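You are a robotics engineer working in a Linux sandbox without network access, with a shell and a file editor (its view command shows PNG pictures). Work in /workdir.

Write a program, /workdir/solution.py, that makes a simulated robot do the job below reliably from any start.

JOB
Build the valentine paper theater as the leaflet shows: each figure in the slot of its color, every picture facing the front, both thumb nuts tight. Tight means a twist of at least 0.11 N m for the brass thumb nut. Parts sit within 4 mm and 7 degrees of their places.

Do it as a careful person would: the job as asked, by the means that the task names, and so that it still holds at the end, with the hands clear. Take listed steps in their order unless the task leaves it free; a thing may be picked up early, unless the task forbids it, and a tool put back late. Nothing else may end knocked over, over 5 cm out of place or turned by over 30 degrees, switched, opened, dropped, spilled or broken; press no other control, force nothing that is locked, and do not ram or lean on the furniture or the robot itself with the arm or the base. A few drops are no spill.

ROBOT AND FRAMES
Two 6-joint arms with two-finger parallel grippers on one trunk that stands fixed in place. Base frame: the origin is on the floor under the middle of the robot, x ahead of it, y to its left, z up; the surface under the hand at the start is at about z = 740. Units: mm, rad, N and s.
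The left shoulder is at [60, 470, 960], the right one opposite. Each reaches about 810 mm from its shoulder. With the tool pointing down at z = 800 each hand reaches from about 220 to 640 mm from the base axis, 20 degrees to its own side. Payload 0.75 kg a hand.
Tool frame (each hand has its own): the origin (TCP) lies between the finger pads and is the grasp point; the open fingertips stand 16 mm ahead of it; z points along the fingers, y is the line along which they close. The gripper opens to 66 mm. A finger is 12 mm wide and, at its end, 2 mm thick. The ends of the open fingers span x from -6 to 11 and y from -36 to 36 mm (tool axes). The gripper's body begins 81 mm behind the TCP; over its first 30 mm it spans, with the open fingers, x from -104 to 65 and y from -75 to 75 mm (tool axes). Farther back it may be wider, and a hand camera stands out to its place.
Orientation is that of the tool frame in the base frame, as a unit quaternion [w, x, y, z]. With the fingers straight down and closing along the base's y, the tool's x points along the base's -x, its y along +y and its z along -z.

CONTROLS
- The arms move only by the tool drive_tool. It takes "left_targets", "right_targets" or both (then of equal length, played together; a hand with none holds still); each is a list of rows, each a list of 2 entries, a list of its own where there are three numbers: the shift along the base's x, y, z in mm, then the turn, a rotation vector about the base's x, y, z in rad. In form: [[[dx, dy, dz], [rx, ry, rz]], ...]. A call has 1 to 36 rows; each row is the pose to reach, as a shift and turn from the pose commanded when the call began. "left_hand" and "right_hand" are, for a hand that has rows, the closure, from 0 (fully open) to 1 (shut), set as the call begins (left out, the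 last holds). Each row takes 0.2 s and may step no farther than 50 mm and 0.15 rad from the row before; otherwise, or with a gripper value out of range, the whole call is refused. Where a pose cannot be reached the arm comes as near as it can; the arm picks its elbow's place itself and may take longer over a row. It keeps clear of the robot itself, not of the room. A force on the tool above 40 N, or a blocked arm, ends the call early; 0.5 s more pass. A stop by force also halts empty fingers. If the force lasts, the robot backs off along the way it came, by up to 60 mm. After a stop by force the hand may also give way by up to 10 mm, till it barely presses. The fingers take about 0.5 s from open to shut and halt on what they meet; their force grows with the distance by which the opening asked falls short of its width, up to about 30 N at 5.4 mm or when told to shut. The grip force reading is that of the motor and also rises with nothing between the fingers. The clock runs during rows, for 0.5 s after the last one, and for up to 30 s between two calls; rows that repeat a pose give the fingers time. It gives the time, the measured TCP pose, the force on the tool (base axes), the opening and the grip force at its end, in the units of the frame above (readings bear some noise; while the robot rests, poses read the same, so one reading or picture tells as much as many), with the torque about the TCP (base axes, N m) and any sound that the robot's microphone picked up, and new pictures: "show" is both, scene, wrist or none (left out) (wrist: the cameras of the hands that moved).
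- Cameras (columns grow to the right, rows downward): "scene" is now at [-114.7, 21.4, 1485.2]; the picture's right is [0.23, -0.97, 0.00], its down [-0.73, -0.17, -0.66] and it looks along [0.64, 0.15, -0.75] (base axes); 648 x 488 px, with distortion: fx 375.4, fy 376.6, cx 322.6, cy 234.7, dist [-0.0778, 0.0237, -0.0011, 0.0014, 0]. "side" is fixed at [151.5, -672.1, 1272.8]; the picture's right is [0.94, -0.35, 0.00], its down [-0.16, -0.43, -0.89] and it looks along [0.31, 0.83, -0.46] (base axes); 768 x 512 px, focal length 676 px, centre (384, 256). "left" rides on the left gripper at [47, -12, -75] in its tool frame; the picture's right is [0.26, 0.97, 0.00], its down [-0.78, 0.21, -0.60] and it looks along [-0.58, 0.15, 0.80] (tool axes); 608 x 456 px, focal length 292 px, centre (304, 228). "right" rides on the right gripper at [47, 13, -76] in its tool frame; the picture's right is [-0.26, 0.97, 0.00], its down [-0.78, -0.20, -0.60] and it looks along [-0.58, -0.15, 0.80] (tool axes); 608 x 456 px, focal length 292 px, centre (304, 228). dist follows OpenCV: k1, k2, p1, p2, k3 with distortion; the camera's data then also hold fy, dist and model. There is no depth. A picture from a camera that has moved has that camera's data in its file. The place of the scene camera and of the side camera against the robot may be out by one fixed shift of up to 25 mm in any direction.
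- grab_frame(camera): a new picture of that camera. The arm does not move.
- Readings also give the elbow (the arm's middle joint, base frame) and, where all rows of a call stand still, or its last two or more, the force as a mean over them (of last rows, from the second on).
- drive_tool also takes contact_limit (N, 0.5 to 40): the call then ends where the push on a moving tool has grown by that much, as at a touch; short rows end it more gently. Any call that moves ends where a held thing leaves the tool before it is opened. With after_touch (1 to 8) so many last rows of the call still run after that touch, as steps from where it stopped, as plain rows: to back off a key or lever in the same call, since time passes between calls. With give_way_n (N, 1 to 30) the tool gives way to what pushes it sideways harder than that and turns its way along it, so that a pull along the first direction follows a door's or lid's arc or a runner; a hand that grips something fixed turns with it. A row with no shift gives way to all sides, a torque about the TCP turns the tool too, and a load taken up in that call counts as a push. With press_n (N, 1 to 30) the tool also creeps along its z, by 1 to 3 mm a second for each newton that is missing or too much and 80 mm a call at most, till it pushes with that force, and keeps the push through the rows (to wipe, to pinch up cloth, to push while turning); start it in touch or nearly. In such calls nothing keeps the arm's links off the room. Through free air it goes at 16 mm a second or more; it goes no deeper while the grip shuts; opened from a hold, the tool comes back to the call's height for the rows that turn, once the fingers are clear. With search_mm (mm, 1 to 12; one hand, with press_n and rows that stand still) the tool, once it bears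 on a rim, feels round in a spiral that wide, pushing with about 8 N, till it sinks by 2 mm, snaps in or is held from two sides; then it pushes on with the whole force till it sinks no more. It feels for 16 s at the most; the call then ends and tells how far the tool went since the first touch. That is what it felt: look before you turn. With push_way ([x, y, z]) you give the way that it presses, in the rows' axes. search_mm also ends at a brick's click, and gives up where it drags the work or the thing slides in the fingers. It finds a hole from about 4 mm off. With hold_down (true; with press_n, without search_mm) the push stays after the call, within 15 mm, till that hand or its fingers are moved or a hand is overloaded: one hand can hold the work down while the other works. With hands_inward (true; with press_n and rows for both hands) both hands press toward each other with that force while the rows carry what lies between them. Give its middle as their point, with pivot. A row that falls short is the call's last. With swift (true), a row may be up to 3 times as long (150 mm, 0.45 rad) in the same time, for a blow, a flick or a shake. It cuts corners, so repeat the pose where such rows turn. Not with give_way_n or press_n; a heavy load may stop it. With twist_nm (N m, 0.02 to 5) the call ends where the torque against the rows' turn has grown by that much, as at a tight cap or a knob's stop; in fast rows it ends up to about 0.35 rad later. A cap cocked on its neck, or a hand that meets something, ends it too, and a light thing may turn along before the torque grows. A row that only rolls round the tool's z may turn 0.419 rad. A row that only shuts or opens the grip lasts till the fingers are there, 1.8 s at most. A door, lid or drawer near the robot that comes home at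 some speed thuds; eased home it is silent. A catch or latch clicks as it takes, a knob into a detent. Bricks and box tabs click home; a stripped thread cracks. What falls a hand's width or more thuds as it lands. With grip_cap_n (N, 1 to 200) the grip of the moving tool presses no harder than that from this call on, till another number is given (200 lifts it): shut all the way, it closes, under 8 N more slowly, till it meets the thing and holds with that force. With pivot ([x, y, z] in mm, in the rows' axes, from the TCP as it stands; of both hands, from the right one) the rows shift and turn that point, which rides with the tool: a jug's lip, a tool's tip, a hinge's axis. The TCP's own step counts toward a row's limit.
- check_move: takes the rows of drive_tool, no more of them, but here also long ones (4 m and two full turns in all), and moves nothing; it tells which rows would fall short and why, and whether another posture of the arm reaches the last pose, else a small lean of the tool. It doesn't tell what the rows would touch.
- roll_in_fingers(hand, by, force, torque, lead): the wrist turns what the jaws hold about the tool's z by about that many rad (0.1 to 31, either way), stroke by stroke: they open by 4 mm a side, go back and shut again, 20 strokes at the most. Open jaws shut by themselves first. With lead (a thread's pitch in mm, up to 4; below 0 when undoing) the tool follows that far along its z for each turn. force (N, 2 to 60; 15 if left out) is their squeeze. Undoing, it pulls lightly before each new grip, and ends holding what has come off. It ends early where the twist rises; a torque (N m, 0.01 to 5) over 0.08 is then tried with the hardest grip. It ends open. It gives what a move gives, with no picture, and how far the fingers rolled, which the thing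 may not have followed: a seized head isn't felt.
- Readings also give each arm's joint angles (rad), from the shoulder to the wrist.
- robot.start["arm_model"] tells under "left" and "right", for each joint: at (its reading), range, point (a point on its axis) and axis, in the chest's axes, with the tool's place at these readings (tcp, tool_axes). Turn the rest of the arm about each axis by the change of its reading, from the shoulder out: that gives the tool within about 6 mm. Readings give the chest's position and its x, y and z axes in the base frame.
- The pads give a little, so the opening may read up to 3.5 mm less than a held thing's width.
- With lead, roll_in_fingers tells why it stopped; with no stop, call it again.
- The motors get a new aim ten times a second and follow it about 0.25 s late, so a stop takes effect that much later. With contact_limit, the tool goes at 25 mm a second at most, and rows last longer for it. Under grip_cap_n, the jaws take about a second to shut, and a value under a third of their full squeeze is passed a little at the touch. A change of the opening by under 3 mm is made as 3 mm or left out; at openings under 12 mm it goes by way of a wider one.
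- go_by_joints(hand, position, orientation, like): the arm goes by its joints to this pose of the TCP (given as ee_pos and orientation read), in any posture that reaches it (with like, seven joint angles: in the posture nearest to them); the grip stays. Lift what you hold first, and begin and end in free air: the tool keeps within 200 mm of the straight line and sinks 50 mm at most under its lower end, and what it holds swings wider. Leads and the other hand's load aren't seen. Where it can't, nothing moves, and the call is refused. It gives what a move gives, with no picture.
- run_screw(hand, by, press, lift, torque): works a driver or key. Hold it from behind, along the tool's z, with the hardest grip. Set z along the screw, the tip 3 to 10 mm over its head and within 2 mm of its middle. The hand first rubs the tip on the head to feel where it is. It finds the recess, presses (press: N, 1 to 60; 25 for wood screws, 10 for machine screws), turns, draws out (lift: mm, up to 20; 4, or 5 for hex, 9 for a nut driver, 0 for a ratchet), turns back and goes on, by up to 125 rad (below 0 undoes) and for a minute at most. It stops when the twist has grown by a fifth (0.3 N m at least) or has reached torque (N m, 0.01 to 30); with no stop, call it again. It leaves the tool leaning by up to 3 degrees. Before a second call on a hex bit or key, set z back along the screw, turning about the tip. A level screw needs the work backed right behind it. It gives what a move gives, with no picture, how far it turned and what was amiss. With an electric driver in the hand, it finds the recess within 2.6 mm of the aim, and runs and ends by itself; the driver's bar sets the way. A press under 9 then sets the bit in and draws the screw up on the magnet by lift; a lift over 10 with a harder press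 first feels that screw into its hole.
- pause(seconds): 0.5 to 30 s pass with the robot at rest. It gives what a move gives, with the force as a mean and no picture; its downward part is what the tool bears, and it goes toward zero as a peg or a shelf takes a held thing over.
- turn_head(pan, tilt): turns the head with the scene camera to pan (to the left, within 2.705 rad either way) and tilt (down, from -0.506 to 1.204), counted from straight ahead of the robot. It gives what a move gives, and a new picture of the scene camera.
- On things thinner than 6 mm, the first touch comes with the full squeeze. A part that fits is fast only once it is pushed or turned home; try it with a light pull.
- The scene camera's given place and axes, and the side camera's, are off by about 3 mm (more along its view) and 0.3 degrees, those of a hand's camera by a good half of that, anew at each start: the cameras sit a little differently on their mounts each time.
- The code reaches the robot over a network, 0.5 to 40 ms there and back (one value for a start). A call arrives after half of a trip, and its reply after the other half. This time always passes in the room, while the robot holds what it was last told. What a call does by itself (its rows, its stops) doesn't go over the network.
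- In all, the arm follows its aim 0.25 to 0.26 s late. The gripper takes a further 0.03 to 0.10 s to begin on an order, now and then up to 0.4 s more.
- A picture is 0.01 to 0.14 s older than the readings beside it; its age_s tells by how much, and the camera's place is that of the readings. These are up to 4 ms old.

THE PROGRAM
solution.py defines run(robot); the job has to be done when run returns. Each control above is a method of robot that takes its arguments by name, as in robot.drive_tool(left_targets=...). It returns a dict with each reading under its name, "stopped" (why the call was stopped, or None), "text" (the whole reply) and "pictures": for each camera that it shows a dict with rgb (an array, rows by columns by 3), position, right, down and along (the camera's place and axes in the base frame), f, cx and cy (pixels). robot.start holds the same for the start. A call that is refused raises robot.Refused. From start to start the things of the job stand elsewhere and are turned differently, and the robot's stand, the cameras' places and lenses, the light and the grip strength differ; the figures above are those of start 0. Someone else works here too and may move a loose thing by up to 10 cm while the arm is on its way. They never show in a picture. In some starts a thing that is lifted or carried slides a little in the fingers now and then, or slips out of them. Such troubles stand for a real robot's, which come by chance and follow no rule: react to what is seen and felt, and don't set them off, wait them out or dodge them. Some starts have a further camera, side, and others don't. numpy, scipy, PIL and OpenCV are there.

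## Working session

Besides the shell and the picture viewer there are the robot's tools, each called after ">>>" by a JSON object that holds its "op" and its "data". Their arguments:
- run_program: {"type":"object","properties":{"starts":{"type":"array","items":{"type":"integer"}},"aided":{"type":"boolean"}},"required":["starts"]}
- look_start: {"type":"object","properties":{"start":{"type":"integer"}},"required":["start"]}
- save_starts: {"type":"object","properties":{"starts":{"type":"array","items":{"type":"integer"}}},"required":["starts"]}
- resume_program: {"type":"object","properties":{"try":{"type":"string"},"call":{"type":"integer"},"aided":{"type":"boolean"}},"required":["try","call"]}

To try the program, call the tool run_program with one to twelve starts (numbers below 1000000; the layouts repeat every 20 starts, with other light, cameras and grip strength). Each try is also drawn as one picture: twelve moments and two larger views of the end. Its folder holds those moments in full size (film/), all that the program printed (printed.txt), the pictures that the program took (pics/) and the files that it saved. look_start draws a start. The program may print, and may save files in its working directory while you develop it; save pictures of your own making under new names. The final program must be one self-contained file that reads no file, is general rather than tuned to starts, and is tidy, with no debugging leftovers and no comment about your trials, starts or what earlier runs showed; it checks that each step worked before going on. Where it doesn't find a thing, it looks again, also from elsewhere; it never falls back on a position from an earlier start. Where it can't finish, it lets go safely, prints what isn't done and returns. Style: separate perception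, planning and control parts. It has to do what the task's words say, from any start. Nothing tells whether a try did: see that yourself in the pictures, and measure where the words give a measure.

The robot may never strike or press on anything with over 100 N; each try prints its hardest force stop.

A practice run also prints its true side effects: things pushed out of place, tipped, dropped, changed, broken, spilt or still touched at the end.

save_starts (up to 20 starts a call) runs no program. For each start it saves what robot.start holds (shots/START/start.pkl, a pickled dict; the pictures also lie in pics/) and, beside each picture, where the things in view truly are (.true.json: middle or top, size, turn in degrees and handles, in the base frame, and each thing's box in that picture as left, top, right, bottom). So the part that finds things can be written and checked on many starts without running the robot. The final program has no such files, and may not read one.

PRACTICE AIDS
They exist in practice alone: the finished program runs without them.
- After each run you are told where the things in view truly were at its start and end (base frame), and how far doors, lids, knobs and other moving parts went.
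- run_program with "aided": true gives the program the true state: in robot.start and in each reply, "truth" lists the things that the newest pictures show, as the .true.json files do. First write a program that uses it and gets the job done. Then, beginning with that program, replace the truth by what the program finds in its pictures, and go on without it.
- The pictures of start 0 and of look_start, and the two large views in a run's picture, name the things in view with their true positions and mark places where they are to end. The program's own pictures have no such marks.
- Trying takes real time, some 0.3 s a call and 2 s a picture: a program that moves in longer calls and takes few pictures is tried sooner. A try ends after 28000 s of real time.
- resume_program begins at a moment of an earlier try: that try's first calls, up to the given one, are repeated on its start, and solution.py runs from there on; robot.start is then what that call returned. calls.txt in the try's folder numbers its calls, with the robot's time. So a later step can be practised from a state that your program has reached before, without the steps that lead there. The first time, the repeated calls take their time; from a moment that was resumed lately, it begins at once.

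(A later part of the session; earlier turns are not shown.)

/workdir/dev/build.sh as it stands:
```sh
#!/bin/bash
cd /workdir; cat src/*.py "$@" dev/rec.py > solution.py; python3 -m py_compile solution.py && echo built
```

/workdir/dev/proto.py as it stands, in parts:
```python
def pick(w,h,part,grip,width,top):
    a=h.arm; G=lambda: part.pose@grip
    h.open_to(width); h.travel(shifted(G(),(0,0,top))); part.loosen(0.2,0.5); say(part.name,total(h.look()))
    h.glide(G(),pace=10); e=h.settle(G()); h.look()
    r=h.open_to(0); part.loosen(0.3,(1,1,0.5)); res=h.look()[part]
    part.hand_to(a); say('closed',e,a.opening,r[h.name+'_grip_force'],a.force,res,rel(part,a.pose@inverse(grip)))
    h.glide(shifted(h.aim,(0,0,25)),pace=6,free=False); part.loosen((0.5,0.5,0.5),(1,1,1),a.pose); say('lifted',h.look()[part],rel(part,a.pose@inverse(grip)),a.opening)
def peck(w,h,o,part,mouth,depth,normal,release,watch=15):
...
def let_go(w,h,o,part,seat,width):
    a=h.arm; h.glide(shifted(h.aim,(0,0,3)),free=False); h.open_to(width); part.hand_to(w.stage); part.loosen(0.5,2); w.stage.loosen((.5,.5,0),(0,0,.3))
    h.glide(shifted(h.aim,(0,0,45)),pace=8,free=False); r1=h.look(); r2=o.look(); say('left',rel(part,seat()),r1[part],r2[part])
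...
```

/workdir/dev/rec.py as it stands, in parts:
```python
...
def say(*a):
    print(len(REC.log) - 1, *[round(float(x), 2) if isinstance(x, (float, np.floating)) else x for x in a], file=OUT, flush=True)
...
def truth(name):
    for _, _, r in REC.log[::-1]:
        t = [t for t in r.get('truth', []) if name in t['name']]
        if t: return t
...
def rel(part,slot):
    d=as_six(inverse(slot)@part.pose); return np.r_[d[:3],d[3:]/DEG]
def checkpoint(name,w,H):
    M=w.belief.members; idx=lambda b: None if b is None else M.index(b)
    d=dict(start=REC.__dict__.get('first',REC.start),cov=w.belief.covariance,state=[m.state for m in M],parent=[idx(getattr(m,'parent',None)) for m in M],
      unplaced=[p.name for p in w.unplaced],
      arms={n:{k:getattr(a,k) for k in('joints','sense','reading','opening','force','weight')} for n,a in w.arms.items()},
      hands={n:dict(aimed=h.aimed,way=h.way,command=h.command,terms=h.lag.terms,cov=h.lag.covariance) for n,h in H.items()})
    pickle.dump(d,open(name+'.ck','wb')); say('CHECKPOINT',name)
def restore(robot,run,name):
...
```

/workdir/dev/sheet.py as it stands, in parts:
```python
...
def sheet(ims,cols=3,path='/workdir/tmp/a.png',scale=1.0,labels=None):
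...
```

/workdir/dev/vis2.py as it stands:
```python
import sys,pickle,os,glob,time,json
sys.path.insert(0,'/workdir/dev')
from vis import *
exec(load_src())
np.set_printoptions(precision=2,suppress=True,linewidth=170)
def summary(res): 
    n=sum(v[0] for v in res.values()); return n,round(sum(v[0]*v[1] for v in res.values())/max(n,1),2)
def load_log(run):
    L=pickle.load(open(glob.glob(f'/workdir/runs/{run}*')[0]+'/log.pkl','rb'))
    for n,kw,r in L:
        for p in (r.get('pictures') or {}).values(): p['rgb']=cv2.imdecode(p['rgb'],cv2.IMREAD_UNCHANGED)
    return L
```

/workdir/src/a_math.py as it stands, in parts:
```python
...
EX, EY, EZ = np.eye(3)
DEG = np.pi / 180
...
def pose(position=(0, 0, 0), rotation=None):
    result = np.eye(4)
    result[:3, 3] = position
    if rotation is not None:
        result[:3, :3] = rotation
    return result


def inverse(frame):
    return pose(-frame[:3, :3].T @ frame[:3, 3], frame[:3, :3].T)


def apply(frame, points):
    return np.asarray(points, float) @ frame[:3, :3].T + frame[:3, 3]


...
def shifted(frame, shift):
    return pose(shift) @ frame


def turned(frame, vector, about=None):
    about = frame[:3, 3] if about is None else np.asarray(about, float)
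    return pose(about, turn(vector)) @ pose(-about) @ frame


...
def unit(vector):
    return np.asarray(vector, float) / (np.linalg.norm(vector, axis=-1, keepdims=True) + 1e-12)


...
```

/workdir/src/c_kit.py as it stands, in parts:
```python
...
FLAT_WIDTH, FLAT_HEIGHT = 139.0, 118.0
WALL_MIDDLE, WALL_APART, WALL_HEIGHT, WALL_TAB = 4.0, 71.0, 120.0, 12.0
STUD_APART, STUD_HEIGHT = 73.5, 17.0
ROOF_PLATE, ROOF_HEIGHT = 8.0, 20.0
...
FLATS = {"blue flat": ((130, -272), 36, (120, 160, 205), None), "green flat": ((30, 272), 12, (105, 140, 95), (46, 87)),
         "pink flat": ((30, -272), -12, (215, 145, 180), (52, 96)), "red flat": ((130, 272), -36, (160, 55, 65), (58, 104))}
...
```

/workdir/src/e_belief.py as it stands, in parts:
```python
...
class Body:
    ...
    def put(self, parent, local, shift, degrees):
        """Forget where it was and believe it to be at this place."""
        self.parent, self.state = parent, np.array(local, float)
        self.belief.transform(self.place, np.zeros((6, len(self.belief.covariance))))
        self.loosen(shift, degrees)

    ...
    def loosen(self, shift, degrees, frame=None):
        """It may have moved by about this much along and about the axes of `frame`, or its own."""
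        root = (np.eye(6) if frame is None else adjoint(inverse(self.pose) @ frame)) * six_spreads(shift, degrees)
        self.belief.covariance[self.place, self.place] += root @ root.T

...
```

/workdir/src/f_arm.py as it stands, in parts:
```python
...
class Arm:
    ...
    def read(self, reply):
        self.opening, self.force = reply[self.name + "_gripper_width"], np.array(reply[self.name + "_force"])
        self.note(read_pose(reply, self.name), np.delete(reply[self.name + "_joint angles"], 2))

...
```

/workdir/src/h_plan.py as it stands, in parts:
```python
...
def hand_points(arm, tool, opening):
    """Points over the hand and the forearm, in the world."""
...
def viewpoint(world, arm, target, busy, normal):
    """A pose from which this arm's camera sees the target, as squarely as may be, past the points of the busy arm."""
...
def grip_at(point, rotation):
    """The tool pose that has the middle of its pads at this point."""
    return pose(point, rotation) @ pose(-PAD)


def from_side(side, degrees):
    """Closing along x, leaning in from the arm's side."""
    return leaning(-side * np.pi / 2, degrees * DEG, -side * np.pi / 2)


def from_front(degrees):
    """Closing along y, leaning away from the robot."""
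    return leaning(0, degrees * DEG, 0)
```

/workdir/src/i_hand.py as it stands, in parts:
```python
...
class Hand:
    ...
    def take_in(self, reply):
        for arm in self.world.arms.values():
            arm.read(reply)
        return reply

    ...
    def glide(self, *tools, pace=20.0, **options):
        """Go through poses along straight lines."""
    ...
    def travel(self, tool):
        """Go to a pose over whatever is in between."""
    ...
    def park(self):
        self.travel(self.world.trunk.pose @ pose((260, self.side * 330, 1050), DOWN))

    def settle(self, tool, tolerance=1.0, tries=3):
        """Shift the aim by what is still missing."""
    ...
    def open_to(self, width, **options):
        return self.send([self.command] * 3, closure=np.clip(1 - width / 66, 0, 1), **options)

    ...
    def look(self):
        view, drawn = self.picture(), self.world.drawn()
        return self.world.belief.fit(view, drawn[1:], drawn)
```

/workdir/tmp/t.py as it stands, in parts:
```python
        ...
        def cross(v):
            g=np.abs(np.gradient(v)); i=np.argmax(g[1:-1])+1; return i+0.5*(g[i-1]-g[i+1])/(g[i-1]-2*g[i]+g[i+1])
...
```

```bash
cd /workdir; cat >> dev/proto.py <<'E'
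def true_pose(w,name,k=0):
    t=truth(name)[k]; return t, apply(w.trunk.pose,t['middle'])
def stud_mouth(w):
    WL,WR=w.parts['left wall'],w.parts['right wall']
    l=apply(WL.pose,(0,2.5,137)); r=apply(WR.pose,(0,2.5,137))
    y=unit(l-r); return pose((l+r)/2,np.array([np.cross(y,EZ),y,np.cross(np.cross(y,EZ),y)]).T)
E
cat > dev/e12.py <<'E'
def experiment(robot):
    w,H=restore(robot,'015','flats')
    for n in FLATS: w.parts[n].put(w.stage,pose((4+FLATS[n][1],0,0)),0.3,0.2)
    part=w.parts['roof']; part.put(None,pose((-100,0,756)),(3,3,.3),(.3,.3,3)); w.unplaced.discard(part)
    h,o=H['right'],H['left']; a=h.arm; o.open_to(66)
    grip=grip_at((0,0,17.5),from_side(-1,25)); pick(w,h,part,grip,30,45)
    mouth=lambda: stud_mouth(w)
    peck(w,h,o,part,mouth,17,unit((1,0,1)),grip,0); let_go(w,h,o,part,lambda: mouth()@pose((0,0,-17)),28)
    for k in H.values(): k.park()
    checkpoint('roof',w,H)
    part=w.parts['right nut']; part.put(None,pose((277-410,-194+27,748)),(3,3,0),0); w.unplaced.discard(part)
    grip=grip_at((0,0,10.2),from_front(0)); pick(w,h,part,grip,40,45)
    mouth=lambda: pose(apply(w.parts['right wall'].pose,(0,2.5,137)))
    at=lambda x,y,z: mouth()@pose((x,y,z))@inverse(part.state)
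    h.travel(at(0,0,15))
    T=viewpoint(w,o.arm,apply(mouth(),(0,0,0)),np.concatenate([hand_points(a,at(0,0,z),30) for z in(-10,12,60)]),EX); o.travel(T)
    def both(tag,k=1):
        part.loosen(np.array((0.3,0.1,0.3))*k,np.array((0.2,1,0.2))*k,a.pose); w.stage.loosen((.5,.5,0),(0,0,.3)); r1=h.look(); r2=o.look()
        say(tag,rel(part,mouth()),'F',a.force,'ag',np.round(r1[part],2),np.round(r2[part],2),'st',w.stage.pose[:2,3],'grip',rel(part,a.pose@inverse(grip))[:])
    both('above',3); h.glide(at(0,0,6),pace=5); both('near')
    off=-0.6*rel(part,mouth())[:2]
    h.glide(at(*off,-6),pace=3,free=False); both('on')
    checkpoint('nut',w,H)
    say(truth('nut'))
E
dev/build.sh dev/proto.py dev/e12.py
```

```text
built
```

>>> {"op": "resume_program", "data": {"try": "015_start18", "call": 370, "aided": true}}

```text
start 18: the program ran to its end; ended at 550 s after 54 calls; force stops 0; side effects: th nut1 is still touched; picture: runs/016_start18/film.png
truly, at the start (base frame, mm): grooved side wall middle [485.0, 121.0, 826.0], turned -90.0 degrees; grooved side wall middle [485.0, -175.0, 826.0], turned 90.0 degrees; blue sky flat middle [540.0, -299.0, 810.0], turned -90.0 degrees; green garden flat middle [442.0, 245.0, 810.0], turned -90.0 degrees; pink hearts flat middle [440.0, -299.0, 810.0], turned -90.0 degrees; red curtain flat middle [540.0, 245.0, 810.0], turned -90.0 degrees; bear figure middle [340.0, -337.0, 790.0], turned -90.0 degrees; puppy figure middle [340.0, 282.0, 792.0], turned -90.0 degrees; lamb figure middle [305.0, 208.0, 786.0], turned -90.0 degrees; mail box figure middle [305.0, -262.0, 781.0], turned -90.0 degrees; yellow flower bush middle [340.0, -182.0, 768.0], turned -90.0 degrees; theater roof middle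 [310.0, -27.0, 766.0], turned -90.0 degrees; heart crest middle [340.0, 128.0, 783.0], turned -90.0 degrees; brass thumb nut middle [297.0, 117.0, 754.0], turned -108.0 degrees; brass thumb nut middle [277.0, -194.0, 754.0], turned 28.0 degrees; blue project board middle [410.0, -27.0, 752.0], turned -90.0 degrees
truly, at the end (base frame, mm): grooved side wall middle [455.0, 44.0, 826.0], turned -90.0 degrees; grooved side wall middle [456.0, -98.0, 826.0], turned 90.0 degrees; blue sky flat middle [491.0, -26.0, 823.0], turned -90.0 degrees; green garden flat middle [467.0, -27.0, 823.0], turned -90.0 degrees; pink hearts flat middle [444.0, -26.0, 823.0], turned -90.0 degrees; red curtain flat middle [420.0, -26.0, 823.0], turned -90.0 degrees; bear figure middle [455.0, -7.0, 792.0], turned -90.0 degrees; puppy figure middle [455.0, -47.0, 794.0], turned -90.0 degrees; lamb figure middle [479.0, -29.0, 788.0], turned -90.0 degrees; mail box figure middle [431.0, 16.0, 783.0], turned -90.0 degrees; yellow flower bush middle [340.0, -182.0, 768.0], turned -90.0 degrees; theater roof middle [457.0, -26.0, 893.0], turned -90.0 degrees; heart crest middle [340.0, 128.0, 783.0], turned -90.0 degrees; brass thumb nut middle [297.0, 117.0, 754.0], turned -108.0 degrees; brass thumb nut middle [455.0, -100.0, 907.0], turned 21.0 degrees; theater stage middle [451.0, -27.0, 756.0], turned -90.0 degrees
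```

```bash
cd /workdir; cut -c1-700 runs/016_start18/out.txt; tail -1 runs/016_start18/calls.txt
```

```text
4 roof (1076, 0.68)
11 closed 2.46 15.2 33.3 [ 3.2  5.5 -0.3] (251, 0.6430928335488131) [ 0.15  0.31 -1.59 -0.67  0.5   0.27]
13 lifted (250, 0.6800638845405299) [ 0.17  0.93 -1.66 -0.2   0.29  0.19] 15.2
19 above [-0.46 -0.91 12.43  0.12 -0.07 -0.15] F [0.7 0.6 1.2] ag [245.    0.7] [183.     0.65] st [41.37  0.9 ] grip [ 0.13  0.97 -1.79 -0.19  0.25  0.12]
21   peck [0.02 0.19] [ 0.6   0.51 -3.65  0.14 -0.05  0.05] [0.9 1.7 1.9]
24 home [  1.13   0.77 -17.21  -0.03  -0.15  -0.03] F [ 0.2 -0.2  5.5] ag [222.     0.69] [221.     0.59] st [41.32  0.84] grip [ 0.17  0.89 -1.69 -0.47  0.12  0.13]
29 left [ 1.1   0.55 -0.18 -0.   -0.18  0.02] (252, 0.7951928834179713) (243, 0.6469781989038554)
31 CHECKPOINT roof
34 right nut (1290, 0.68)
40 closed 0.4 22.4 33.3 [3.  3.9 0.5] (42, 0.576538932394511) [-0.   -0.25  0.19 -0.42 -0.16 -0.01]
42 lifted (48, 0.6593567511575184) [ 0.78 -0.36 -0.62 -0.59 -1.66  0.17] 22.4
48 above [ 1.82 -1.19 13.98 -0.18 -3.08  0.15] F [1.1 0.7 2.1] ag [57.    0.61] [26.    0.03] st [41.13  0.74] grip [ 1.96 -0.67 -1.74 -0.85 -4.78  0.43]
51 near [ 0.76 -0.11  6.73  0.12 -0.51 -0.  ] F [-8.3 -7.3 -1.8] ag [57.    0.52] [28.    0.08] st [41.19  0.67] grip [ 2.28 -0.74 -2.26 -0.99 -5.17  0.34]
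54 on [ 0.71 -0.09 -1.53  0.35 -0.01 -0.1 ] F [-1.7 -1.9  5.5] ag [56.    0.44] [29.    0.13] st [41.34  0.89] grip [ 2.37 -0.75 -2.58 -0.99 -4.97  0.2 ]
54 CHECKPOINT nut
54 [{'name': 'brass thumb nut', 'centre': [297.0, 117.0, 754.0], 'size': [25.0, 25.0, 12.0], 'yaw': -108.0, 'tilt': 0, 'foot_top_z': [748.0, 760.0]}, {'name': 'brass thumb nut', 'centre': [455.0, -100.0, 907.0], 'size': [25.0, 25.0, 12.0], 'yaw': 21.0, 'tilt': 4, 'foot_top_z': [900.0, 915.0]}]
424 549.8 s grab_frame
```

```bash
cd /workdir; export OMP_NUM_THREADS=1 OPENBLAS_NUM_THREADS=1; rm -f tmp/a.png; cat > tmp/t1.py <<'E'
exec(open('/workdir/dev/vis2.py').read())
L=load_log('016')
seen={}
for n,kw,r in L:
    for t in r.get('truth',[]): seen[t['name']+str(t['centre'][1]>-27 if 'wall' in t['name'] or 'nut' in t['name'] else '')]=t
for t in seen.values(): print({k:v for k,v in t.items()})
pic=lambda k:list(L[k][2]['pictures'].values())[0]['rgb'][::-1,::-1]
sheet([pic(k) for k in(53,54)],2)
E
python3 tmp/t1.py
```

```text
{'name': 'grooved side wall', 'centre': [455.0, 44.0, 826.0], 'size': [12.0, 96.0, 149.0], 'yaw': -90.0, 'tilt': 0, 'foot_top_z': [752.0, 901.0]}
{'name': 'grooved side wall', 'centre': [456.0, -98.0, 826.0], 'size': [12.0, 96.0, 149.0], 'yaw': 90.0, 'tilt': 0, 'foot_top_z': [752.0, 901.0]}
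{'name': 'blue sky flat', 'centre': [491.0, -26.0, 823.0], 'size': [139.0, 3.0, 118.0], 'yaw': -90.0, 'tilt': 0, 'foot_top_z': [764.0, 882.0]}
{'name': 'green garden flat', 'centre': [467.0, -27.0, 823.0], 'size': [139.0, 3.0, 118.0], 'yaw': -90.0, 'tilt': 0, 'foot_top_z': [764.0, 882.0]}
{'name': 'pink hearts flat', 'centre': [444.0, -26.0, 823.0], 'size': [139.0, 3.0, 118.0], 'yaw': -90.0, 'tilt': 0, 'foot_top_z': [764.0, 882.0]}
{'name': 'red curtain flat', 'centre': [420.0, -26.0, 823.0], 'size': [139.0, 3.0, 118.0], 'yaw': -90.0, 'tilt': 0, 'foot_top_z': [764.0, 882.0]}
{'name': 'bear figure', 'centre': [455.0, -7.0, 792.0], 'size': [27.0, 3.0, 77.0], 'yaw': -90.0, 'tilt': 0, 'foot_top_z': [754.0, 831.0]}
{'name': 'puppy figure', 'centre': [455.0, -47.0, 794.0], 'size': [26.0, 3.0, 80.0], 'yaw': -90.0, 'tilt': 0, 'foot_top_z': [754.0, 834.0]}
{'name': 'lamb figure', 'centre': [479.0, -29.0, 788.0], 'size': [22.0, 3.0, 67.0], 'yaw': -90.0, 'tilt': 0, 'foot_top_z': [754.0, 821.0]}
{'name': 'mail box figure', 'centre': [431.0, 16.0, 783.0], 'size': [22.0, 3.0, 58.0], 'yaw': -90.0, 'tilt': 0, 'foot_top_z': [754.0, 812.0]}
{'name': 'yellow flower bush', 'centre': [340.0, -182.0, 768.0], 'size': [58.0, 3.0, 33.0], 'yaw': -90.0, 'tilt': 0, 'foot_top_z': [752.0, 785.0]}
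{'name': 'theater roof', 'centre': [457.0, -26.0, 893.0], 'size': [172.0, 52.0, 20.0], 'yaw': -90.0, 'tilt': 0, 'foot_top_z': [883.0, 903.0]}
{'name': 'heart crest', 'centre': [340.0, 128.0, 783.0], 'size': [54.0, 3.0, 62.0], 'yaw': -90.0, 'tilt': 0, 'foot_top_z': [752.0, 814.0]}
{'name': 'brass thumb nut', 'centre': [297.0, 117.0, 754.0], 'size': [25.0, 25.0, 12.0], 'yaw': -108.0, 'tilt': 0, 'foot_top_z': [748.0, 760.0]}
{'name': 'brass thumb nut', 'centre': [455.0, -100.0, 907.0], 'size': [25.0, 25.0, 12.0], 'yaw': 21.0, 'tilt': 4, 'foot_top_z': [900.0, 915.0]}
{'name': 'blue project board', 'centre': [410.0, -27.0, 752.0], 'size': [720.0, 320.0, 25.0], 'yaw': -90.0, 'tilt': 0, 'foot_top_z': [740.0, 765.0]}
{'name': 'theater stage', 'centre': [451.0, -27.0, 756.0], 'size': [172.0, 116.0, 16.0], 'yaw': -90.0, 'tilt': 0, 'foot_top_z': [748.0, 764.0]}
```

View /workdir/tmp/a.png

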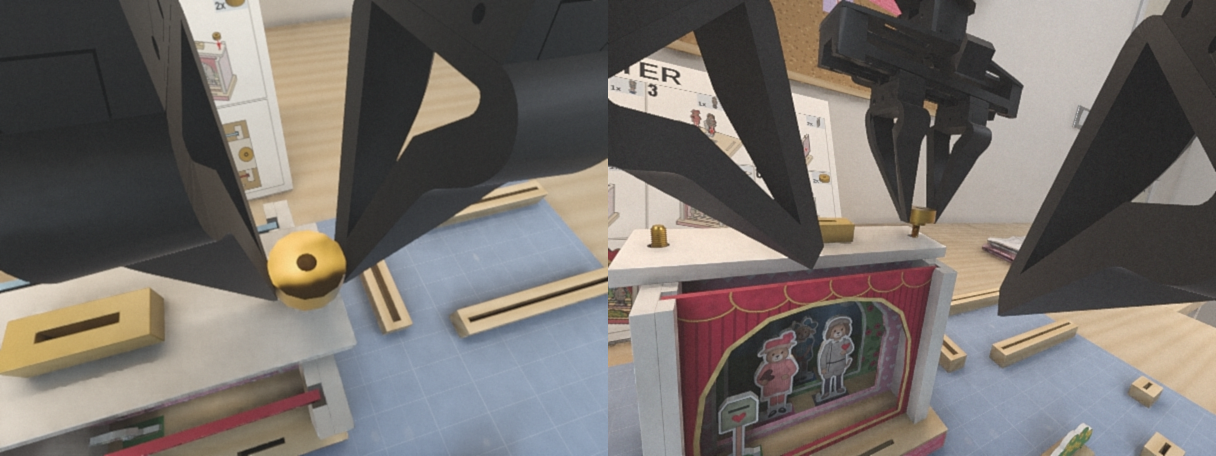

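```bash
cd /workdir; sed -i 's/WALL_MIDDLE, WALL_APART, WALL_HEIGHT, WALL_TAB = 4.0, 71.0, 120.0, 12.0/WALL_MIDDLE, WALL_APART, WALL_HEIGHT, WALL_TAB = 4.0, 71.0, 119.0, 12.0/; s/STUD_APART, STUD_HEIGHT = 73.5, 17.0/STUD_APART, STUD_HEIGHT = 73.5, 18.0/' src/c_kit.py
cat > dev/e13.py <<'E'
def nutsay(tag,r,h):
    t=[t for t in r.get('truth',[]) if 'nut' in t['name'] and t['centre'][2]>850]
    say(tag,h.arm.pose[:3,3],'F',h.arm.force,'T',r[h.name+'_ft_torque'],h.arm.opening,r['stopped'],[(x['centre'],x['yaw'],x['tilt'],x['foot_top_z']) for x in t])
def experiment(robot):
    w,H=restore(robot,'016','nut'); h,o=H['right'],H['left']; a=h.arm
    top=apply(w.parts['right wall'].pose,(0,2.5,138))
    T=grip_at(top+(0,0,10.2),from_front(0))
    h.glide(shifted(h.aim,(0,0,10)),shifted(T,(0,0,6)),pace=4); h.settle(shifted(T,(0,0,6)),0.7); say(a.pose[:3,3]-T[:3,3],T[:3,3])
    r=h.glide(shifted(h.aim,(0,0,-11)),pace=3,free=False,show='wrist'); nutsay('pressed',r,h)
    for k in range(3):
        r=h.glide(turned(h.aim,-EZ*50*DEG,top),pace=30,free=False,show='wrist'); nutsay('turned',r,h)
    for k in range(3):
        r=h.take_in(robot.roll_in_fingers(hand='right',by=6.28,force=15,lead=1.0,torque=0.08)); say(r['text'][:400].replace('\n',' | ')); say({k:v for k,v in r.items() if not k.startswith(('left','right','chest','text','truth'))})
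        r2=robot.grab_frame(camera='right'); r['truth']=r2['truth']; nutsay('rolled',r,h); robot.grab_frame(camera='left')
E
dev/build.sh dev/proto.py dev/e13.py
```

```text
built
```

>>> {"op": "resume_program", "data": {"try": "016_start18", "call": 424, "aided": true}}

```text
start 18: the program ran to its end; ended at 627 s after 17 calls; force stops 0; side effects: none; picture: runs/017_start18/film.png
truly, at the start (base frame, mm): grooved side wall middle [485.0, 121.0, 826.0], turned -90.0 degrees; grooved side wall middle [485.0, -175.0, 826.0], turned 90.0 degrees; blue sky flat middle [540.0, -299.0, 810.0], turned -90.0 degrees; green garden flat middle [442.0, 245.0, 810.0], turned -90.0 degrees; pink hearts flat middle [440.0, -299.0, 810.0], turned -90.0 degrees; red curtain flat middle [540.0, 245.0, 810.0], turned -90.0 degrees; bear figure middle [340.0, -337.0, 790.0], turned -90.0 degrees; puppy figure middle [340.0, 282.0, 792.0], turned -90.0 degrees; lamb figure middle [305.0, 208.0, 786.0], turned -90.0 degrees; mail box figure middle [305.0, -262.0, 781.0], turned -90.0 degrees; yellow flower bush middle [340.0, -182.0, 768.0], turned -90.0 degrees; theater roof middle [310.0, -27.0, 766.0], turned -90.0 degrees; heart crest middle [340.0, 128.0, 783.0], turned -90.0 degrees; brass thumb nut middle [297.0, 117.0, 754.0], turned -108.0 degrees; brass thumb nut middle [277.0, -194.0, 754.0], turned 28.0 degrees; blue project board middle [410.0, -27.0, 752.0], turned -90.0 degrees
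truly, at the end (base frame, mm): grooved side wall middle [456.0, 45.0, 827.0], turned -90.0 degrees; grooved side wall middle [455.0, -99.0, 827.0], turned 90.0 degrees; blue sky flat middle [491.0, -27.0, 823.0], turned -90.0 degrees; green garden flat middle [467.0, -27.0, 823.0], turned -90.0 degrees; pink hearts flat middle [443.0, -28.0, 823.0], turned -90.0 degrees; red curtain flat middle [419.0, -28.0, 823.0], turned -90.0 degrees; bear figure middle [455.0, -7.0, 792.0], turned -90.0 degrees; puppy figure middle [456.0, -47.0, 794.0], turned -90.0 degrees; lamb figure middle [480.0, -29.0, 788.0], turned -90.0 degrees; mail box figure middle [431.0, 16.0, 783.0], turned -90.0 degrees; yellow flower bush middle [340.0, -182.0, 768.0], turned -90.0 degrees; theater roof middle [456.0, -27.0, 893.0], turned -90.0 degrees; heart crest middle [340.0, 128.0, 783.0], turned -90.0 degrees; brass thumb nut middle [297.0, 117.0, 754.0], turned -108.0 degrees; brass thumb nut middle [455.0, -102.0, 902.0], turned -178.0 degrees; theater stage middle [451.0, -27.0, 756.0], turned -90.0 degrees
```

```bash
cd /workdir; cut -c1-600 runs/017_start18/out.txt; tail -1 runs/017_start18/calls.txt
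```

```text
4 [-0.34 -0.07  7.38] [ 48.47 -72.76 919.27]
5 pressed [ 48.97 -72.52 917.28] F [-1.5 -0.6  1.4] T [-0.01, -0.04, -0.08] 22.4 None [([456.0, -100.0, 905.0], 21.0, 1, [898.0, 911.0])]
6 turned [ 47.79 -74.27 915.14] F [10.   8.1  1.4] T [-0.03, 0.1, 0.1] 22.4 None [([456.0, -99.0, 903.0], -29.0, 0, [897.0, 909.0])]
7 turned [ 46.37 -75.01 915.55] F [ 6.   5.3 -0.5] T [0.08, -0.03, 0.08] 22.4 None [([456.0, -100.0, 903.0], -79.0, 0, [897.0, 909.0])]
8 turned [ 44.55 -75.32 915.09] F [ 8.4  5.6 -0.1] T [-0.19, -0.11, 0.25] 22.4 None [([456.0, -100.0, 903.0], -113.0, 0, [897.0, 909.0])]
9 time: 590.7 | left_ee_pos: [360.5, -18.7, 923.4] | left_orientation: [0.305, 0.351, 0.875, -0.136] | left_force: [-0.2, 0.7, -0.1] | left_mean force: [-0.53, 1.07, 0.32] | left_ft_torque: [0.01, -0.03, -0.03] | left_gripper_width: 66.0 | left_grip_force: 0.0 | left_joint angles: [1.079, 0.435, 0.0, 1.578, -0.368, 0.496, 0.583] | left_elbow: [145.0, 311.0, 1207.2] | right_ee_pos: [452.1, -105.6, 911.9] | right_orientati
9 {'stopped': 'the twist at the wrist rose to the torque asked for', 'time': 590.7, 'head pan, tilt': [0.124, 0.838], 'fingers rolled': 0.401, 'strokes': 2, 'pictures': {}}
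10 rolled [ 44.49 -76.39 910.72] F [1.7 1.6 0.8] T [-0.04, 0.06, -0.06] 35.6 the twist at the wrist rose to the torque asked for [([455.0, -100.0, 903.0], -123.0, 0, [897.0, 909.0])]
12 time: 611.7 | left_ee_pos: [360.4, -18.9, 922.9] | left_orientation: [0.305, 0.351, 0.875, -0.136] | left_force: [-0.2, 1.0, 0.4] | left_mean force: [-0.07, 0.52, 0.66] | left_ft_torque: [0.01, 0.01, 0.01] | left_gripper_width: 66.0 | left_grip_force: 0.0 | left_joint angles: [1.08, 0.436, 0.0, 1.578, -0.368, 0.496, 0.583] | left_elbow: [145.0, 311.0, 1207.2] | right_ee_pos: [450.7, -104.7, 913.2] | right_orientation: 
12 {'stopped': 'the twist at the wrist rose to the torque asked for', 'time': 611.7, 'head pan, tilt': [0.124, 0.838], 'fingers rolled': 0.367, 'strokes': 2, 'pictures': {}}
13 rolled [ 43.12 -75.59 911.69] F [5.1 5.6 0.8] T [-0.06, 0.05, 0.0] 35.6 the twist at the wrist rose to the torque asked for [([456.0, -101.0, 903.0], -138.0, 0, [896.0, 909.0])]
15 time: 626.5 | left_ee_pos: [360.1, -18.6, 922.7] | left_orientation: [0.304, 0.351, 0.875, -0.136] | left_force: [0.5, 0.6, -0.1] | left_mean force: [0.04, 0.36, 0.15] | left_ft_torque: [-0.01, 0.0, -0.05] | left_gripper_width: 66.0 | left_grip_force: 0.1 | left_joint angles: [1.08, 0.436, 0.0, 1.578, -0.37, 0.496, 0.585] | left_elbow: [145.0, 311.0, 1207.2] | right_ee_pos: [450.1, -104.0, 911.6] | right_orientation: [
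15 {'stopped': 'the twist at the wrist rose to the torque asked for', 'time': 626.5, 'head pan, tilt': [0.124, 0.838], 'fingers rolled': 0.576, 'strokes': 2, 'pictures': {}}
16 rolled [ 42.48 -74.9  910.24] F [6.1 4.4 0. ] T [-0.08, 0.04, -0.01] 35.8 the twist at the wrist rose to the torque asked for [([455.0, -102.0, 902.0], -178.0, 1, [896.0, 909.0])]
441 626.6 s grab_frame
```

```bash
cd /workdir; export OMP_NUM_THREADS=1 OPENBLAS_NUM_THREADS=1; rm -f tmp/a.png; cat > tmp/t1.py <<'E'
exec(open('/workdir/dev/vis2.py').read())
L=load_log('017')
for k,(n,kw,r) in enumerate(L):
    if n in('drive_tool','roll_in_fingers') and k>3: print(k,n,np.delete(r['right_joint angles'],2),r['right_ft_torque'],r['right_force'],r['right_grip_force'],[l for l in r['text'].split('\n') if not l.startswith(('left','right_','chest','time','head'))])
pic=lambda k:list(L[k][2]['pictures'].values())[0]['rgb'][::-1,::-1]
sheet([pic(k) for k in(16,17)],2)
E
python3 tmp/t1.py
```

```text
4 drive_tool [0.72 0.71 0.93 0.09 1.5  0.69] [0.05, -0.02, -0.05] [-1.6, -0.8, -3.3] 33.3 ["right joints allow a turn about the tool's z of: [2.269, -3.665]"]
5 drive_tool [0.72 0.72 0.95 0.09 1.47 0.69] [-0.01, -0.04, -0.08] [-1.5, -0.6, 1.4] 32.6 ["right joints allow a turn about the tool's z of: [2.269, -3.665]"]
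6 drive_tool [0.71 0.71 0.97 0.09 1.46 1.56] [-0.03, 0.1, 0.1] [10.0, 8.1, 1.4] 32.7 ["right joints allow a turn about the tool's z of: [1.396, -4.538]"]
7 drive_tool [0.71 0.7  0.98 0.09 1.46 2.43] [0.08, -0.03, 0.08] [6.0, 5.3, -0.5] 32.5 ["right joints allow a turn about the tool's z of: [0.524, -5.411]"]
8 drive_tool [0.72 0.7  1.   0.09 1.45 3.04] [-0.19, -0.11, 0.25] [8.4, 5.6, -0.1] 33.0 ['right hand out of reach, approached as far as the arm can: row 8 (row 8: joint 6 at its end (1 is at the shoulder); short by 3.0 mm and 0.14 rad)', "right joints allow a turn about the tool's z of: [0.0, -6.109]"]
9 roll_in_fingers [0.71 0.7  1.01 0.09 1.44 2.42] [-0.04, 0.06, -0.06] [1.7, 1.6, 0.8] 0.1 ['fingers rolled: 0.401', 'strokes: 2', 'stopped: the twist at the wrist rose to the torque asked for']
12 roll_in_fingers [0.72 0.7  1.01 0.1  1.45 0.22] [-0.06, 0.05, 0.0] [5.1, 5.6, 0.8] 0.1 ['fingers rolled: 0.367', 'strokes: 2', 'stopped: the twist at the wrist rose to the torque asked for']
15 roll_in_fingers [0.72 0.7  1.01 0.1  1.44 1.23] [-0.08, 0.04, -0.01] [6.1, 4.4, 0.0] 0.0 ['fingers rolled: 0.576', 'strokes: 2', 'stopped: the twist at the wrist rose to the torque asked for']
```

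View /workdir/tmp/a.png

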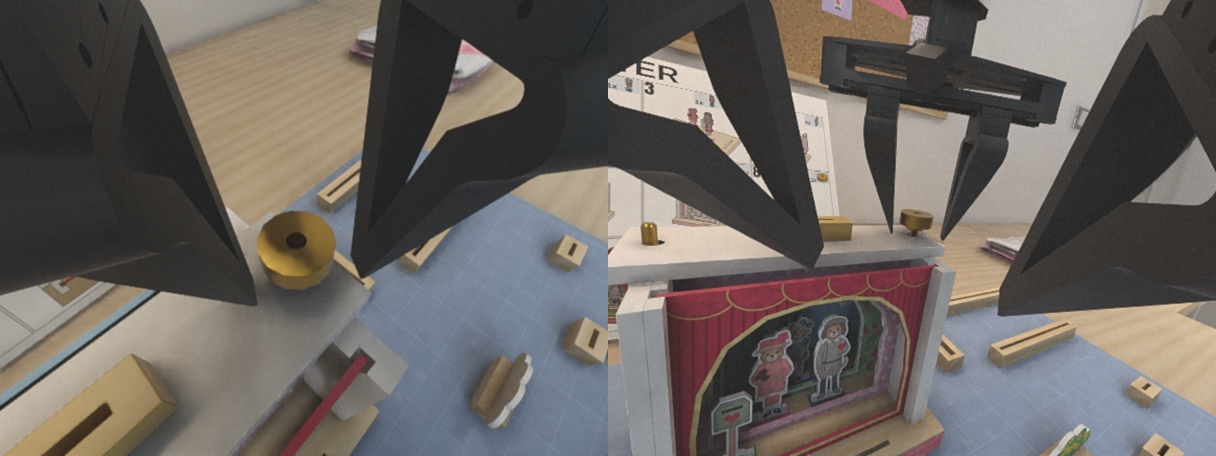

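```bash
cd /workdir; cat > dev/e13.py <<'E'
def nutsay(tag,r,h):
    t=[t for t in r.get('truth',[]) if ('nut' in t['name'] and t['centre'][2]>850) or 'stage' in t['name'] or 'roof' in t['name']]
    say(tag,h.arm.pose[:3,3],'F',h.arm.force,'Tz',round(float(np.dot(r[h.name+'_ft_torque'],h.arm.reading[:3,2])),3),'lag6',round((h.aimed-h.arm.joints)[5],3),h.arm.opening,r['stopped'],[(x['centre'],x['yaw'],x['tilt'],x['foot_top_z'][0]) for x in t])
def experiment(robot):
    w,H=restore(robot,'016','nut'); h,o=H['right'],H['left']; a=h.arm
    top=apply(w.parts['right wall'].pose,(0,2.5,138))
    T=grip_at(top+(0,0,10.2),from_front(0))
    h.glide(shifted(h.aim,(0,0,10)),shifted(T,(0,0,6)),pace=4); h.settle(shifted(T,(0,0,6)),0.7)
    r=h.glide(shifted(T,(0,0,-5)),pace=3,free=False,show='wrist'); nutsay('pressed',r,h)
    z=-4
    at=lambda ang,z: turned(shifted(T,(0,0,z)),-EZ*ang*DEG,top)
    r=h.glide(at(60,z),pace=30,free=False,show='wrist'); nutsay('turned',r,h)
    for k in range(16):
        h.open_to(36); h.glide(at(-20,z+2),at(-100,z+2),pace=40); h.settle(at(-100,z+2),1.0)
        r=h.open_to(0,show='wrist'); nutsay('closed',r,h)
        for ang in(-20,60):
            r=h.glide(turned(h.aim,-EZ*80*DEG,top),pace=30,free=False,show='wrist',hold=2); nutsay('   turned',r,h)
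        t=[t for t in r['truth'] if 'nut' in t['name'] and t['centre'][2]>850]
        z=t[0]['foot_top_z'][0]-901
E
dev/build.sh dev/proto.py dev/e13.py
```

```text
built
```

>>> {"op": "resume_program", "data": {"try": "016_start18", "call": 424, "aided": true}}

```text
start 18: the program ran to its end; ended at 831 s after 119 calls; force stops 0; side effects: none; picture: runs/018_start18/film.png
truly, at the start (base frame, mm): grooved side wall middle [485.0, 121.0, 826.0], turned -90.0 degrees; grooved side wall middle [485.0, -175.0, 826.0], turned 90.0 degrees; blue sky flat middle [540.0, -299.0, 810.0], turned -90.0 degrees; green garden flat middle [442.0, 245.0, 810.0], turned -90.0 degrees; pink hearts flat middle [440.0, -299.0, 810.0], turned -90.0 degrees; red curtain flat middle [540.0, 245.0, 810.0], turned -90.0 degrees; bear figure middle [340.0, -337.0, 790.0], turned -90.0 degrees; puppy figure middle [340.0, 282.0, 792.0], turned -90.0 degrees; lamb figure middle [305.0, 208.0, 786.0], turned -90.0 degrees; mail box figure middle [305.0, -262.0, 781.0], turned -90.0 degrees; yellow flower bush middle [340.0, -182.0, 768.0], turned -90.0 degrees; theater roof middle [310.0, -27.0, 766.0], turned -90.0 degrees; heart crest middle [340.0, 128.0, 783.0], turned -90.0 degrees; brass thumb nut middle [297.0, 117.0, 754.0], turned -108.0 degrees; brass thumb nut middle [277.0, -194.0, 754.0], turned 28.0 degrees; blue project board middle [410.0, -27.0, 752.0], turned -90.0 degrees
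truly, at the end (base frame, mm): grooved side wall middle [591.0, -131.0, 826.0], turned 161.0 degrees; grooved side wall middle [457.0, -85.0, 826.0], turned -19.0 degrees; blue sky flat middle [512.0, -142.0, 823.0], turned 161.0 degrees; green garden flat middle [520.0, -119.0, 823.0], turned 161.0 degrees; pink hearts flat middle [528.0, -96.0, 823.0], turned 161.0 degrees; red curtain flat middle [536.0, -74.0, 823.0], turned 161.0 degrees; bear figure middle [543.0, -114.0, 792.0], turned 161.0 degrees; puppy figure middle [505.0, -101.0, 794.0], turned 161.0 degrees; lamb figure middle [515.0, -130.0, 788.0], turned 162.0 degrees; mail box figure middle [572.0, -99.0, 783.0], turned 161.0 degrees; yellow flower bush middle [340.0, -182.0, 768.0], turned -90.0 degrees; theater roof middle [524.0, -107.0, 893.0], turned 161.0 degrees; heart crest middle [340.0, 128.0, 783.0], turned -90.0 degrees; brass thumb nut middle [297.0, 117.0, 754.0], turned -108.0 degrees; brass thumb nut middle [455.0, -84.0, 897.0], turned -126.0 degrees; theater stage middle [526.0, -104.0, 756.0], turned 161.0 degrees
```

```bash
cd /workdir; sed 's/\.0,/,/g; s/\.0\]/]/g; s/\.0)/)/g; s/  */ /g' runs/018_start18/out.txt | cut -c1-220; tail -1 runs/018_start18/calls.txt
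```

```text
3 pressed [ 48.83 -72.92 915.38] F [2.9 3. 6.7] Tz 0.07 lag6 0.0 22.4 None [([457, -26, 893], -90, 0, 883), ([456, -100, 903], 21, 0, 897), ([451, -27, 756], -90, 0, 748)]
4 turned [ 47.68 -75.32 915.2 ] F [8.2 8.9 2. ] Tz -0.09 lag6 0.0 22.4 None [([457, -26, 893], -90, 0, 883), ([456, -100, 903], -39, 0, 897), ([451, -27, 756], -90, 0, 748)]
10 closed [ 45.36 -69.35 919.75] F [8.4 6.4 1.7] Tz -0.07 lag6 -0.0 23.8 None [([457, -26, 893], -90, 0, 883), ([456, -100, 903], -38, 0, 897), ([451, -27, 756], -90, 0, 748)]
11 turned [ 49.23 -70.57 919.7 ] F [0. 0.6 3.5] Tz -0.11 lag6 0.0 23.8 None [([457, -25, 893], -90, 0, 883), ([456, -99, 903], -118, 0, 897), ([451, -27, 756], -90, 0, 748)]
12 turned [ 47.59 -75.13 919.57] F [5.6 5. 0.9] Tz -0.05 lag6 0.0 23.8 None [([457, -25, 893], -90, 0, 883), ([456, -99, 902], 162, 0, 896), ([451, -27, 756], -90, 0, 748)]
16 closed [ 45.04 -69.67 917.19] F [-3.1 -4.7 0.2] Tz 0.07 lag6 -0.0 22.4 None [([457, -26, 893], -90, 0, 883), ([455, -100, 902], 166, 0, 896), ([451, -27, 756], -90, 0, 748)]
17 turned [ 49.54 -70.56 918.44] F [-3. -2.1 -0.5] Tz -0.04 lag6 0.0 22.2 None [([457, -25, 894], -90, 1, 883), ([456, -99, 904], 87, 0, 897), ([451, -27, 756], -90, 0, 748)]
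18 turned [ 47.44 -75.52 917.12] F [ 6.8 6.5 -1.1] Tz -0.07 lag6 0.01 22.2 None [([457, -26, 893], -90, 0, 883), ([455, -100, 902], 8, 0, 896), ([451, -27, 756], -90, 0, 748)]
24 closed [ 44.82 -69.55 914.1 ] F [4.4 2.6 5.2] Tz 0.03 lag6 -0.0 23.8 None [([457, -26, 893], -90, 0, 883), ([455, -100, 902], 8, 0, 896), ([451, -27, 756], -90, 0, 748)]
25 turned [ 49.7 -70.59 914.39] F [-4.9 -3.4 -1.9] Tz -0.08 lag6 0.0 23.8 None [([457, -25, 894], -90, 0, 883), ([456, -99, 903], -72, 1, 896), ([451, -27, 756], -90, 0, 748)]
26 turned [ 47.03 -76.42 914.04] F [10.2 8.3 2.3] Tz -0.04 lag6 0.01 23.8 None [([456, -26, 893], -90, 0, 883), ([455, -101, 902], -152, 0, 895), ([451, -27, 756], -90, 0, 748)]
30 closed [ 44.87 -69.53 915.56] F [-8. -8.1 0.1] Tz -0.07 lag6 0.0 22.4 None [([456, -26, 893], -90, 0, 883), ([455, -100, 902], -148, 0, 896), ([451, -27, 756], -90, 0, 748)]
31 turned [ 49.26 -70.62 917.09] F [-1.5 -1.2 -0.8] Tz -0.06 lag6 -0.0 22.2 None [([457, -26, 894], -90, 1, 883), ([456, -99, 903], 132, 0, 897), ([451, -27, 756], -90, 0, 748)]
32 turned [ 46.94 -76.04 915.61] F [ 0.4 0.5 -3.4] Tz -0.08 lag6 0.0 22.2 None [([456, -26, 893], -90, 0, 883), ([455, -100, 901], 52, 0, 895), ([451, -27, 756], -90, 0, 748)]
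36 closed [ 44.87 -68.92 916.07] F [ 6.6 4.9 -0.5] Tz 0.0 lag6 -0.0 23.8 None [([456, -26, 893], -90, 0, 883), ([455, -100, 901], 52, 0, 895), ([451, -27, 756], -90, 0, 748)]
37 turned [ 48.37 -71.06 916.46] F [-3.9 -3.4 -0.2] Tz -0.09 lag6 0.0 23.8 None [([456, -26, 893], -91, 0, 883), ([455, -100, 902], -28, 0, 896), ([451, -27, 756], -90, 0, 748)]
38 turned [ 47.33 -75.54 915.7 ] F [ 5.6 5.9 -0.5] Tz -0.09 lag6 0.0 23.8 None [([456, -26, 893], -90, 0, 883), ([455, -99, 901], -108, 0, 895), ([451, -27, 756], -90, 0, 748)]
44 closed [ 44.06 -69.14 913.96] F [7.7 5.9 0.6] Tz -0.03 lag6 -0.0 22.4 None [([456, -27, 893], -91, 0, 883), ([455, -100, 901], -104, 0, 895), ([451, -27, 756], -90, 0, 748)]
45 turned [ 49.62 -69.91 913.77] F [-7. -5.2 0.3] Tz -0.08 lag6 0.0 22.4 None [([456, -25, 893], -90, 0, 883), ([456, -99, 901], 177, 1, 894), ([451, -27, 756], -90, 0, 748)]
46 turned [ 47.53 -76.06 913.79] F [ 4.8 5. -0.5] Tz -0.14 lag6 0.01 22.4 None [([456, -26, 893], -90, 0, 883), ([455, -100, 900], 97, 0, 894), ([451, -27, 756], -90, 0, 748)]
51 closed [ 44.69 -69.72 914.73] F [-3.3 -3.7 0.1] Tz 0.04 lag6 0.0 23.8 None [([456, -27, 893], -90, 0, 883), ([455, -100, 900], 97, 0, 894), ([451, -27, 756], -90, 0, 748)]
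52 turned [ 48.47 -71.37 915.96] F [-6.3 -5.2 -3.8] Tz -0.06 lag6 0.0 23.8 None [([456, -27, 894], -90, 1, 883), ([455, -100, 902], 17, 0, 895), ([451, -27, 756], -90, 0, 748)]
53 turned [ 46.43 -75.63 914.51] F [ 6.2 5.8 -1.3] Tz -0.1 lag6 0.0 23.8 None [([456, -27, 893], -90, 0, 883), ([455, -100, 900], -63, 0, 894), ([451, -27, 756], -90, 0, 748)]
58 closed [ 44.39 -70.29 914.26] F [-0.9 0.6 -0.4] Tz 0.05 lag6 0.0 22.4 None [([456, -27, 893], -90, 0, 883), ([455, -101, 900], -59, 0, 894), ([451, -27, 756], -90, 0, 748)]
59 turned [ 47.19 -72.17 914.27] F [ 6.5 5. -0.5] Tz -0.08 lag6 0.0 22.4 None [([455, -27, 893], -91, 1, 883), ([453, -101, 900], -138, 1, 894), ([451, -27, 756], -90, 0, 748)]
60 turned [ 46.33 -75.15 913.98] F [ 8.5 7.1 -0.6] Tz -0.14 lag6 0.01 22.4 None [([456, -26, 893], -90, 0, 883), ([454, -99, 900], 142, 1, 893), ([451, -27, 756], -90, 0, 748)]
65 closed [ 45.07 -69.63 912.68] F [-1.7 -1.6 1.7] Tz 0.05 lag6 0.0 23.8 None [([456, -28, 893], -90, 0, 883), ([455, -101, 899], 142, 0, 893), ([451, -27, 756], -90, 0, 748)]
66 turned [ 49.95 -70.75 913.16] F [-0.6 -0.6 -0.9] Tz -0.06 lag6 0.0 23.8 None [([456, -27, 894], -90, 0, 883), ([456, -99, 900], 62, 1, 894), ([451, -27, 756], -90, 0, 748)]
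67 turned [ 46.32 -76.05 912.69] F [ 3.4 2.7 -1.8] Tz -0.11 lag6 0.0 23.8 None [([456, -27, 893], -91, 0, 883), ([454, -100, 899], -19, 0, 893), ([451, -27, 756], -90, 0, 748)]
73 closed [ 44.65 -69.96 912.89] F [8.6 7.2 0.6] Tz 0.06 lag6 0.0 22.2 None [([456, -28, 893], -90, 0, 883), ([455, -100, 899], -12, 0, 893), ([451, -27, 756], -90, 0, 748)]
74 turned [ 48.46 -71.35 912.43] F [0.7 0.3 0.3] Tz -0.07 lag6 0.01 22.2 None [([456, -27, 893], -90, 0, 883), ([455, -100, 899], -92, 0, 893), ([451, -27, 756], -90, 0, 748)]
75 turned [ 46.8 -75.8 912.42] F [ 3. 2.9 -0.1] Tz -0.07 lag6 0.0 22.2 None [([456, -28, 893], -90, 0, 883), ([455, -101, 898], -172, 0, 892), ([451, -27, 756], -90, 0, 748)]
81 closed [ 45.03 -69.61 913.21] F [6.8 6.8 0.8] Tz 0.04 lag6 0.0 23.8 None [([456, -28, 893], -90, 0, 883), ([455, -100, 898], -172, 0, 892), ([451, -27, 756], -90, 0, 748)]
82 turned [ 47.74 -72.99 913.16] F [6.9 6.4 0.6] Tz -0.07 lag6 0.01 23.8 None [([455, -27, 893], -91, 0, 883), ([454, -101, 898], 107, 0, 892), ([451, -27, 756], -90, 0, 748)]
83 turned [ 46.39 -76.27 912.75] F [ 4.3 4.5 -0.3] Tz -0.1 lag6 0.01 23.8 None [([455, -27, 893], -91, 0, 883), ([454, -101, 898], 27, 0, 892), ([451, -27, 756], -90, 0, 748)]
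87 closed [ 45.01 -68.96 912.99] F [-1.7 -2.4 0.1] Tz 0.04 lag6 0.0 22.4 None [([456, -27, 893], -90, 0, 883), ([456, -100, 898], 31, 0, 892), ([451, -27, 756], -90, 0, 748)]
88 turned [ 48.62 -71.31 913.09] F [-5.7 -5. -0.5] Tz -0.07 lag6 0.0 22.4 None [([455, -27, 893], -91, 0, 883), ([455, -100, 898], -48, 0, 892), ([451, -27, 756], -90, 0, 748)]
89 turned [ 46.7 -76.19 912.84] F [ 4.2 3.7 -0.7] Tz -0.06 lag6 0.0 22.2 None [([455, -27, 893], -91, 0, 883), ([454, -100, 898], -128, 0, 892), ([451, -27, 756], -90, 0, 748)]
95 closed [ 44.38 -69.63 911.19] F [ 7.1 5.9 -1. ] Tz -0.01 lag6 -0.0 23.8 None [([455, -27, 893], -91, 0, 883), ([455, -100, 898], -128, 0, 892), ([451, -27, 756], -90, 0, 748)]
96 turned [ 48.72 -71.03 911.34] F [-0.7 -0.7 0.2] Tz -0.04 lag6 0.01 23.8 None [([456, -27, 893], -90, 0, 883), ([456, -99, 898], 152, 0, 892), ([451, -27, 756], -90, 0, 748)]
97 turned [ 46.68 -74.57 910.74] F [5.3 5.8 0.4] Tz -0.1 lag6 -0.0 23.8 None [([455, -27, 893], -91, 0, 883), ([455, -99, 897], 72, 0, 891), ([451, -27, 756], -90, 0, 748)]
102 closed [ 44.73 -69.09 911.18] F [ 0.9 -0.6 3.1] Tz -0.05 lag6 -0.0 22.4 None [([455, -27, 893], -91, 0, 883), ([455, -100, 897], 76, 0, 891), ([451, -27, 756], -90, 0, 748)]
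103 turned [ 49.31 -71.43 911.46] F [-4.7 -3.4 0.3] Tz -0.39 lag6 0.01 22.4 None [([456, -28, 893], -91, 0, 883), ([456, -100, 897], 0, 0, 891), ([451, -27, 756], -90, 0, 748)]
104 turned [ 43.28 -71.99 911.35] F [ 4.6 6.3 -0.3] Tz 0.06 lag6 -0.0 22.0 None [([456, -31, 895], -91, 2, 883), ([455, -104, 897], -7, 2, 891), ([451, -27, 756], -90, 0, 748)]
110 closed [ 44.34 -69.71 912.38] F [-9.2 -8.7 -0.6] Tz -0.04 lag6 0.01 22.6 None [([456, -27, 894], -91, 0, 884), ([455, -100, 898], -8, 0, 892), ([451, -27, 756], -90, 0, 748)]
111 turned [ 43.95 -64.58 912.76] F [-0.2 3.2 0.9] Tz -0.34 lag6 0.01 22.6 None [([522, -77, 895], -168, 1, 884), ([451, -92, 899], -86, 1, 892), ([521, -69, 756], -168, 0, 748)]
112 turned [ 44.04 -72.81 912.71] F [ 3. 2.8 -2.3] Tz -0.36 lag6 0.01 23.2 None [([520, -112, 894], 165, 1, 884), ([450, -94, 898], -113, 1, 892), ([523, -105, 756], 166, 0, 748)]
117 closed [ 44.62 -70.06 912.98] F [ 3.9 2. -1.4] Tz -0.13 lag6 0.01 17.2 None [([522, -105, 894], 165, 1, 883), ([452, -87, 898], -114, 1, 892), ([523, -105, 756], 166, 0, 748)]
118 turned [ 46.56 -70.9 913.07] F [1. 1.4 1.3] Tz 0.09 lag6 0.0 0.0 stopped in row 5 (right hand): the held thing left the tool; the commanded pose is now the measured one [([523, -105, 894], 161, 1, 883), ([455, -82, 8
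119 turned [ 44.85 -73.56 912.03] F [ 6.1 5. -0.3] Tz -0.05 lag6 0.01 0.0 None [([524, -107, 893], 161, 0, 883), ([455, -84, 897], -126, 0, 891), ([526, -104, 756], 161, 0, 748)]
543 831.1 s drive_tool
```

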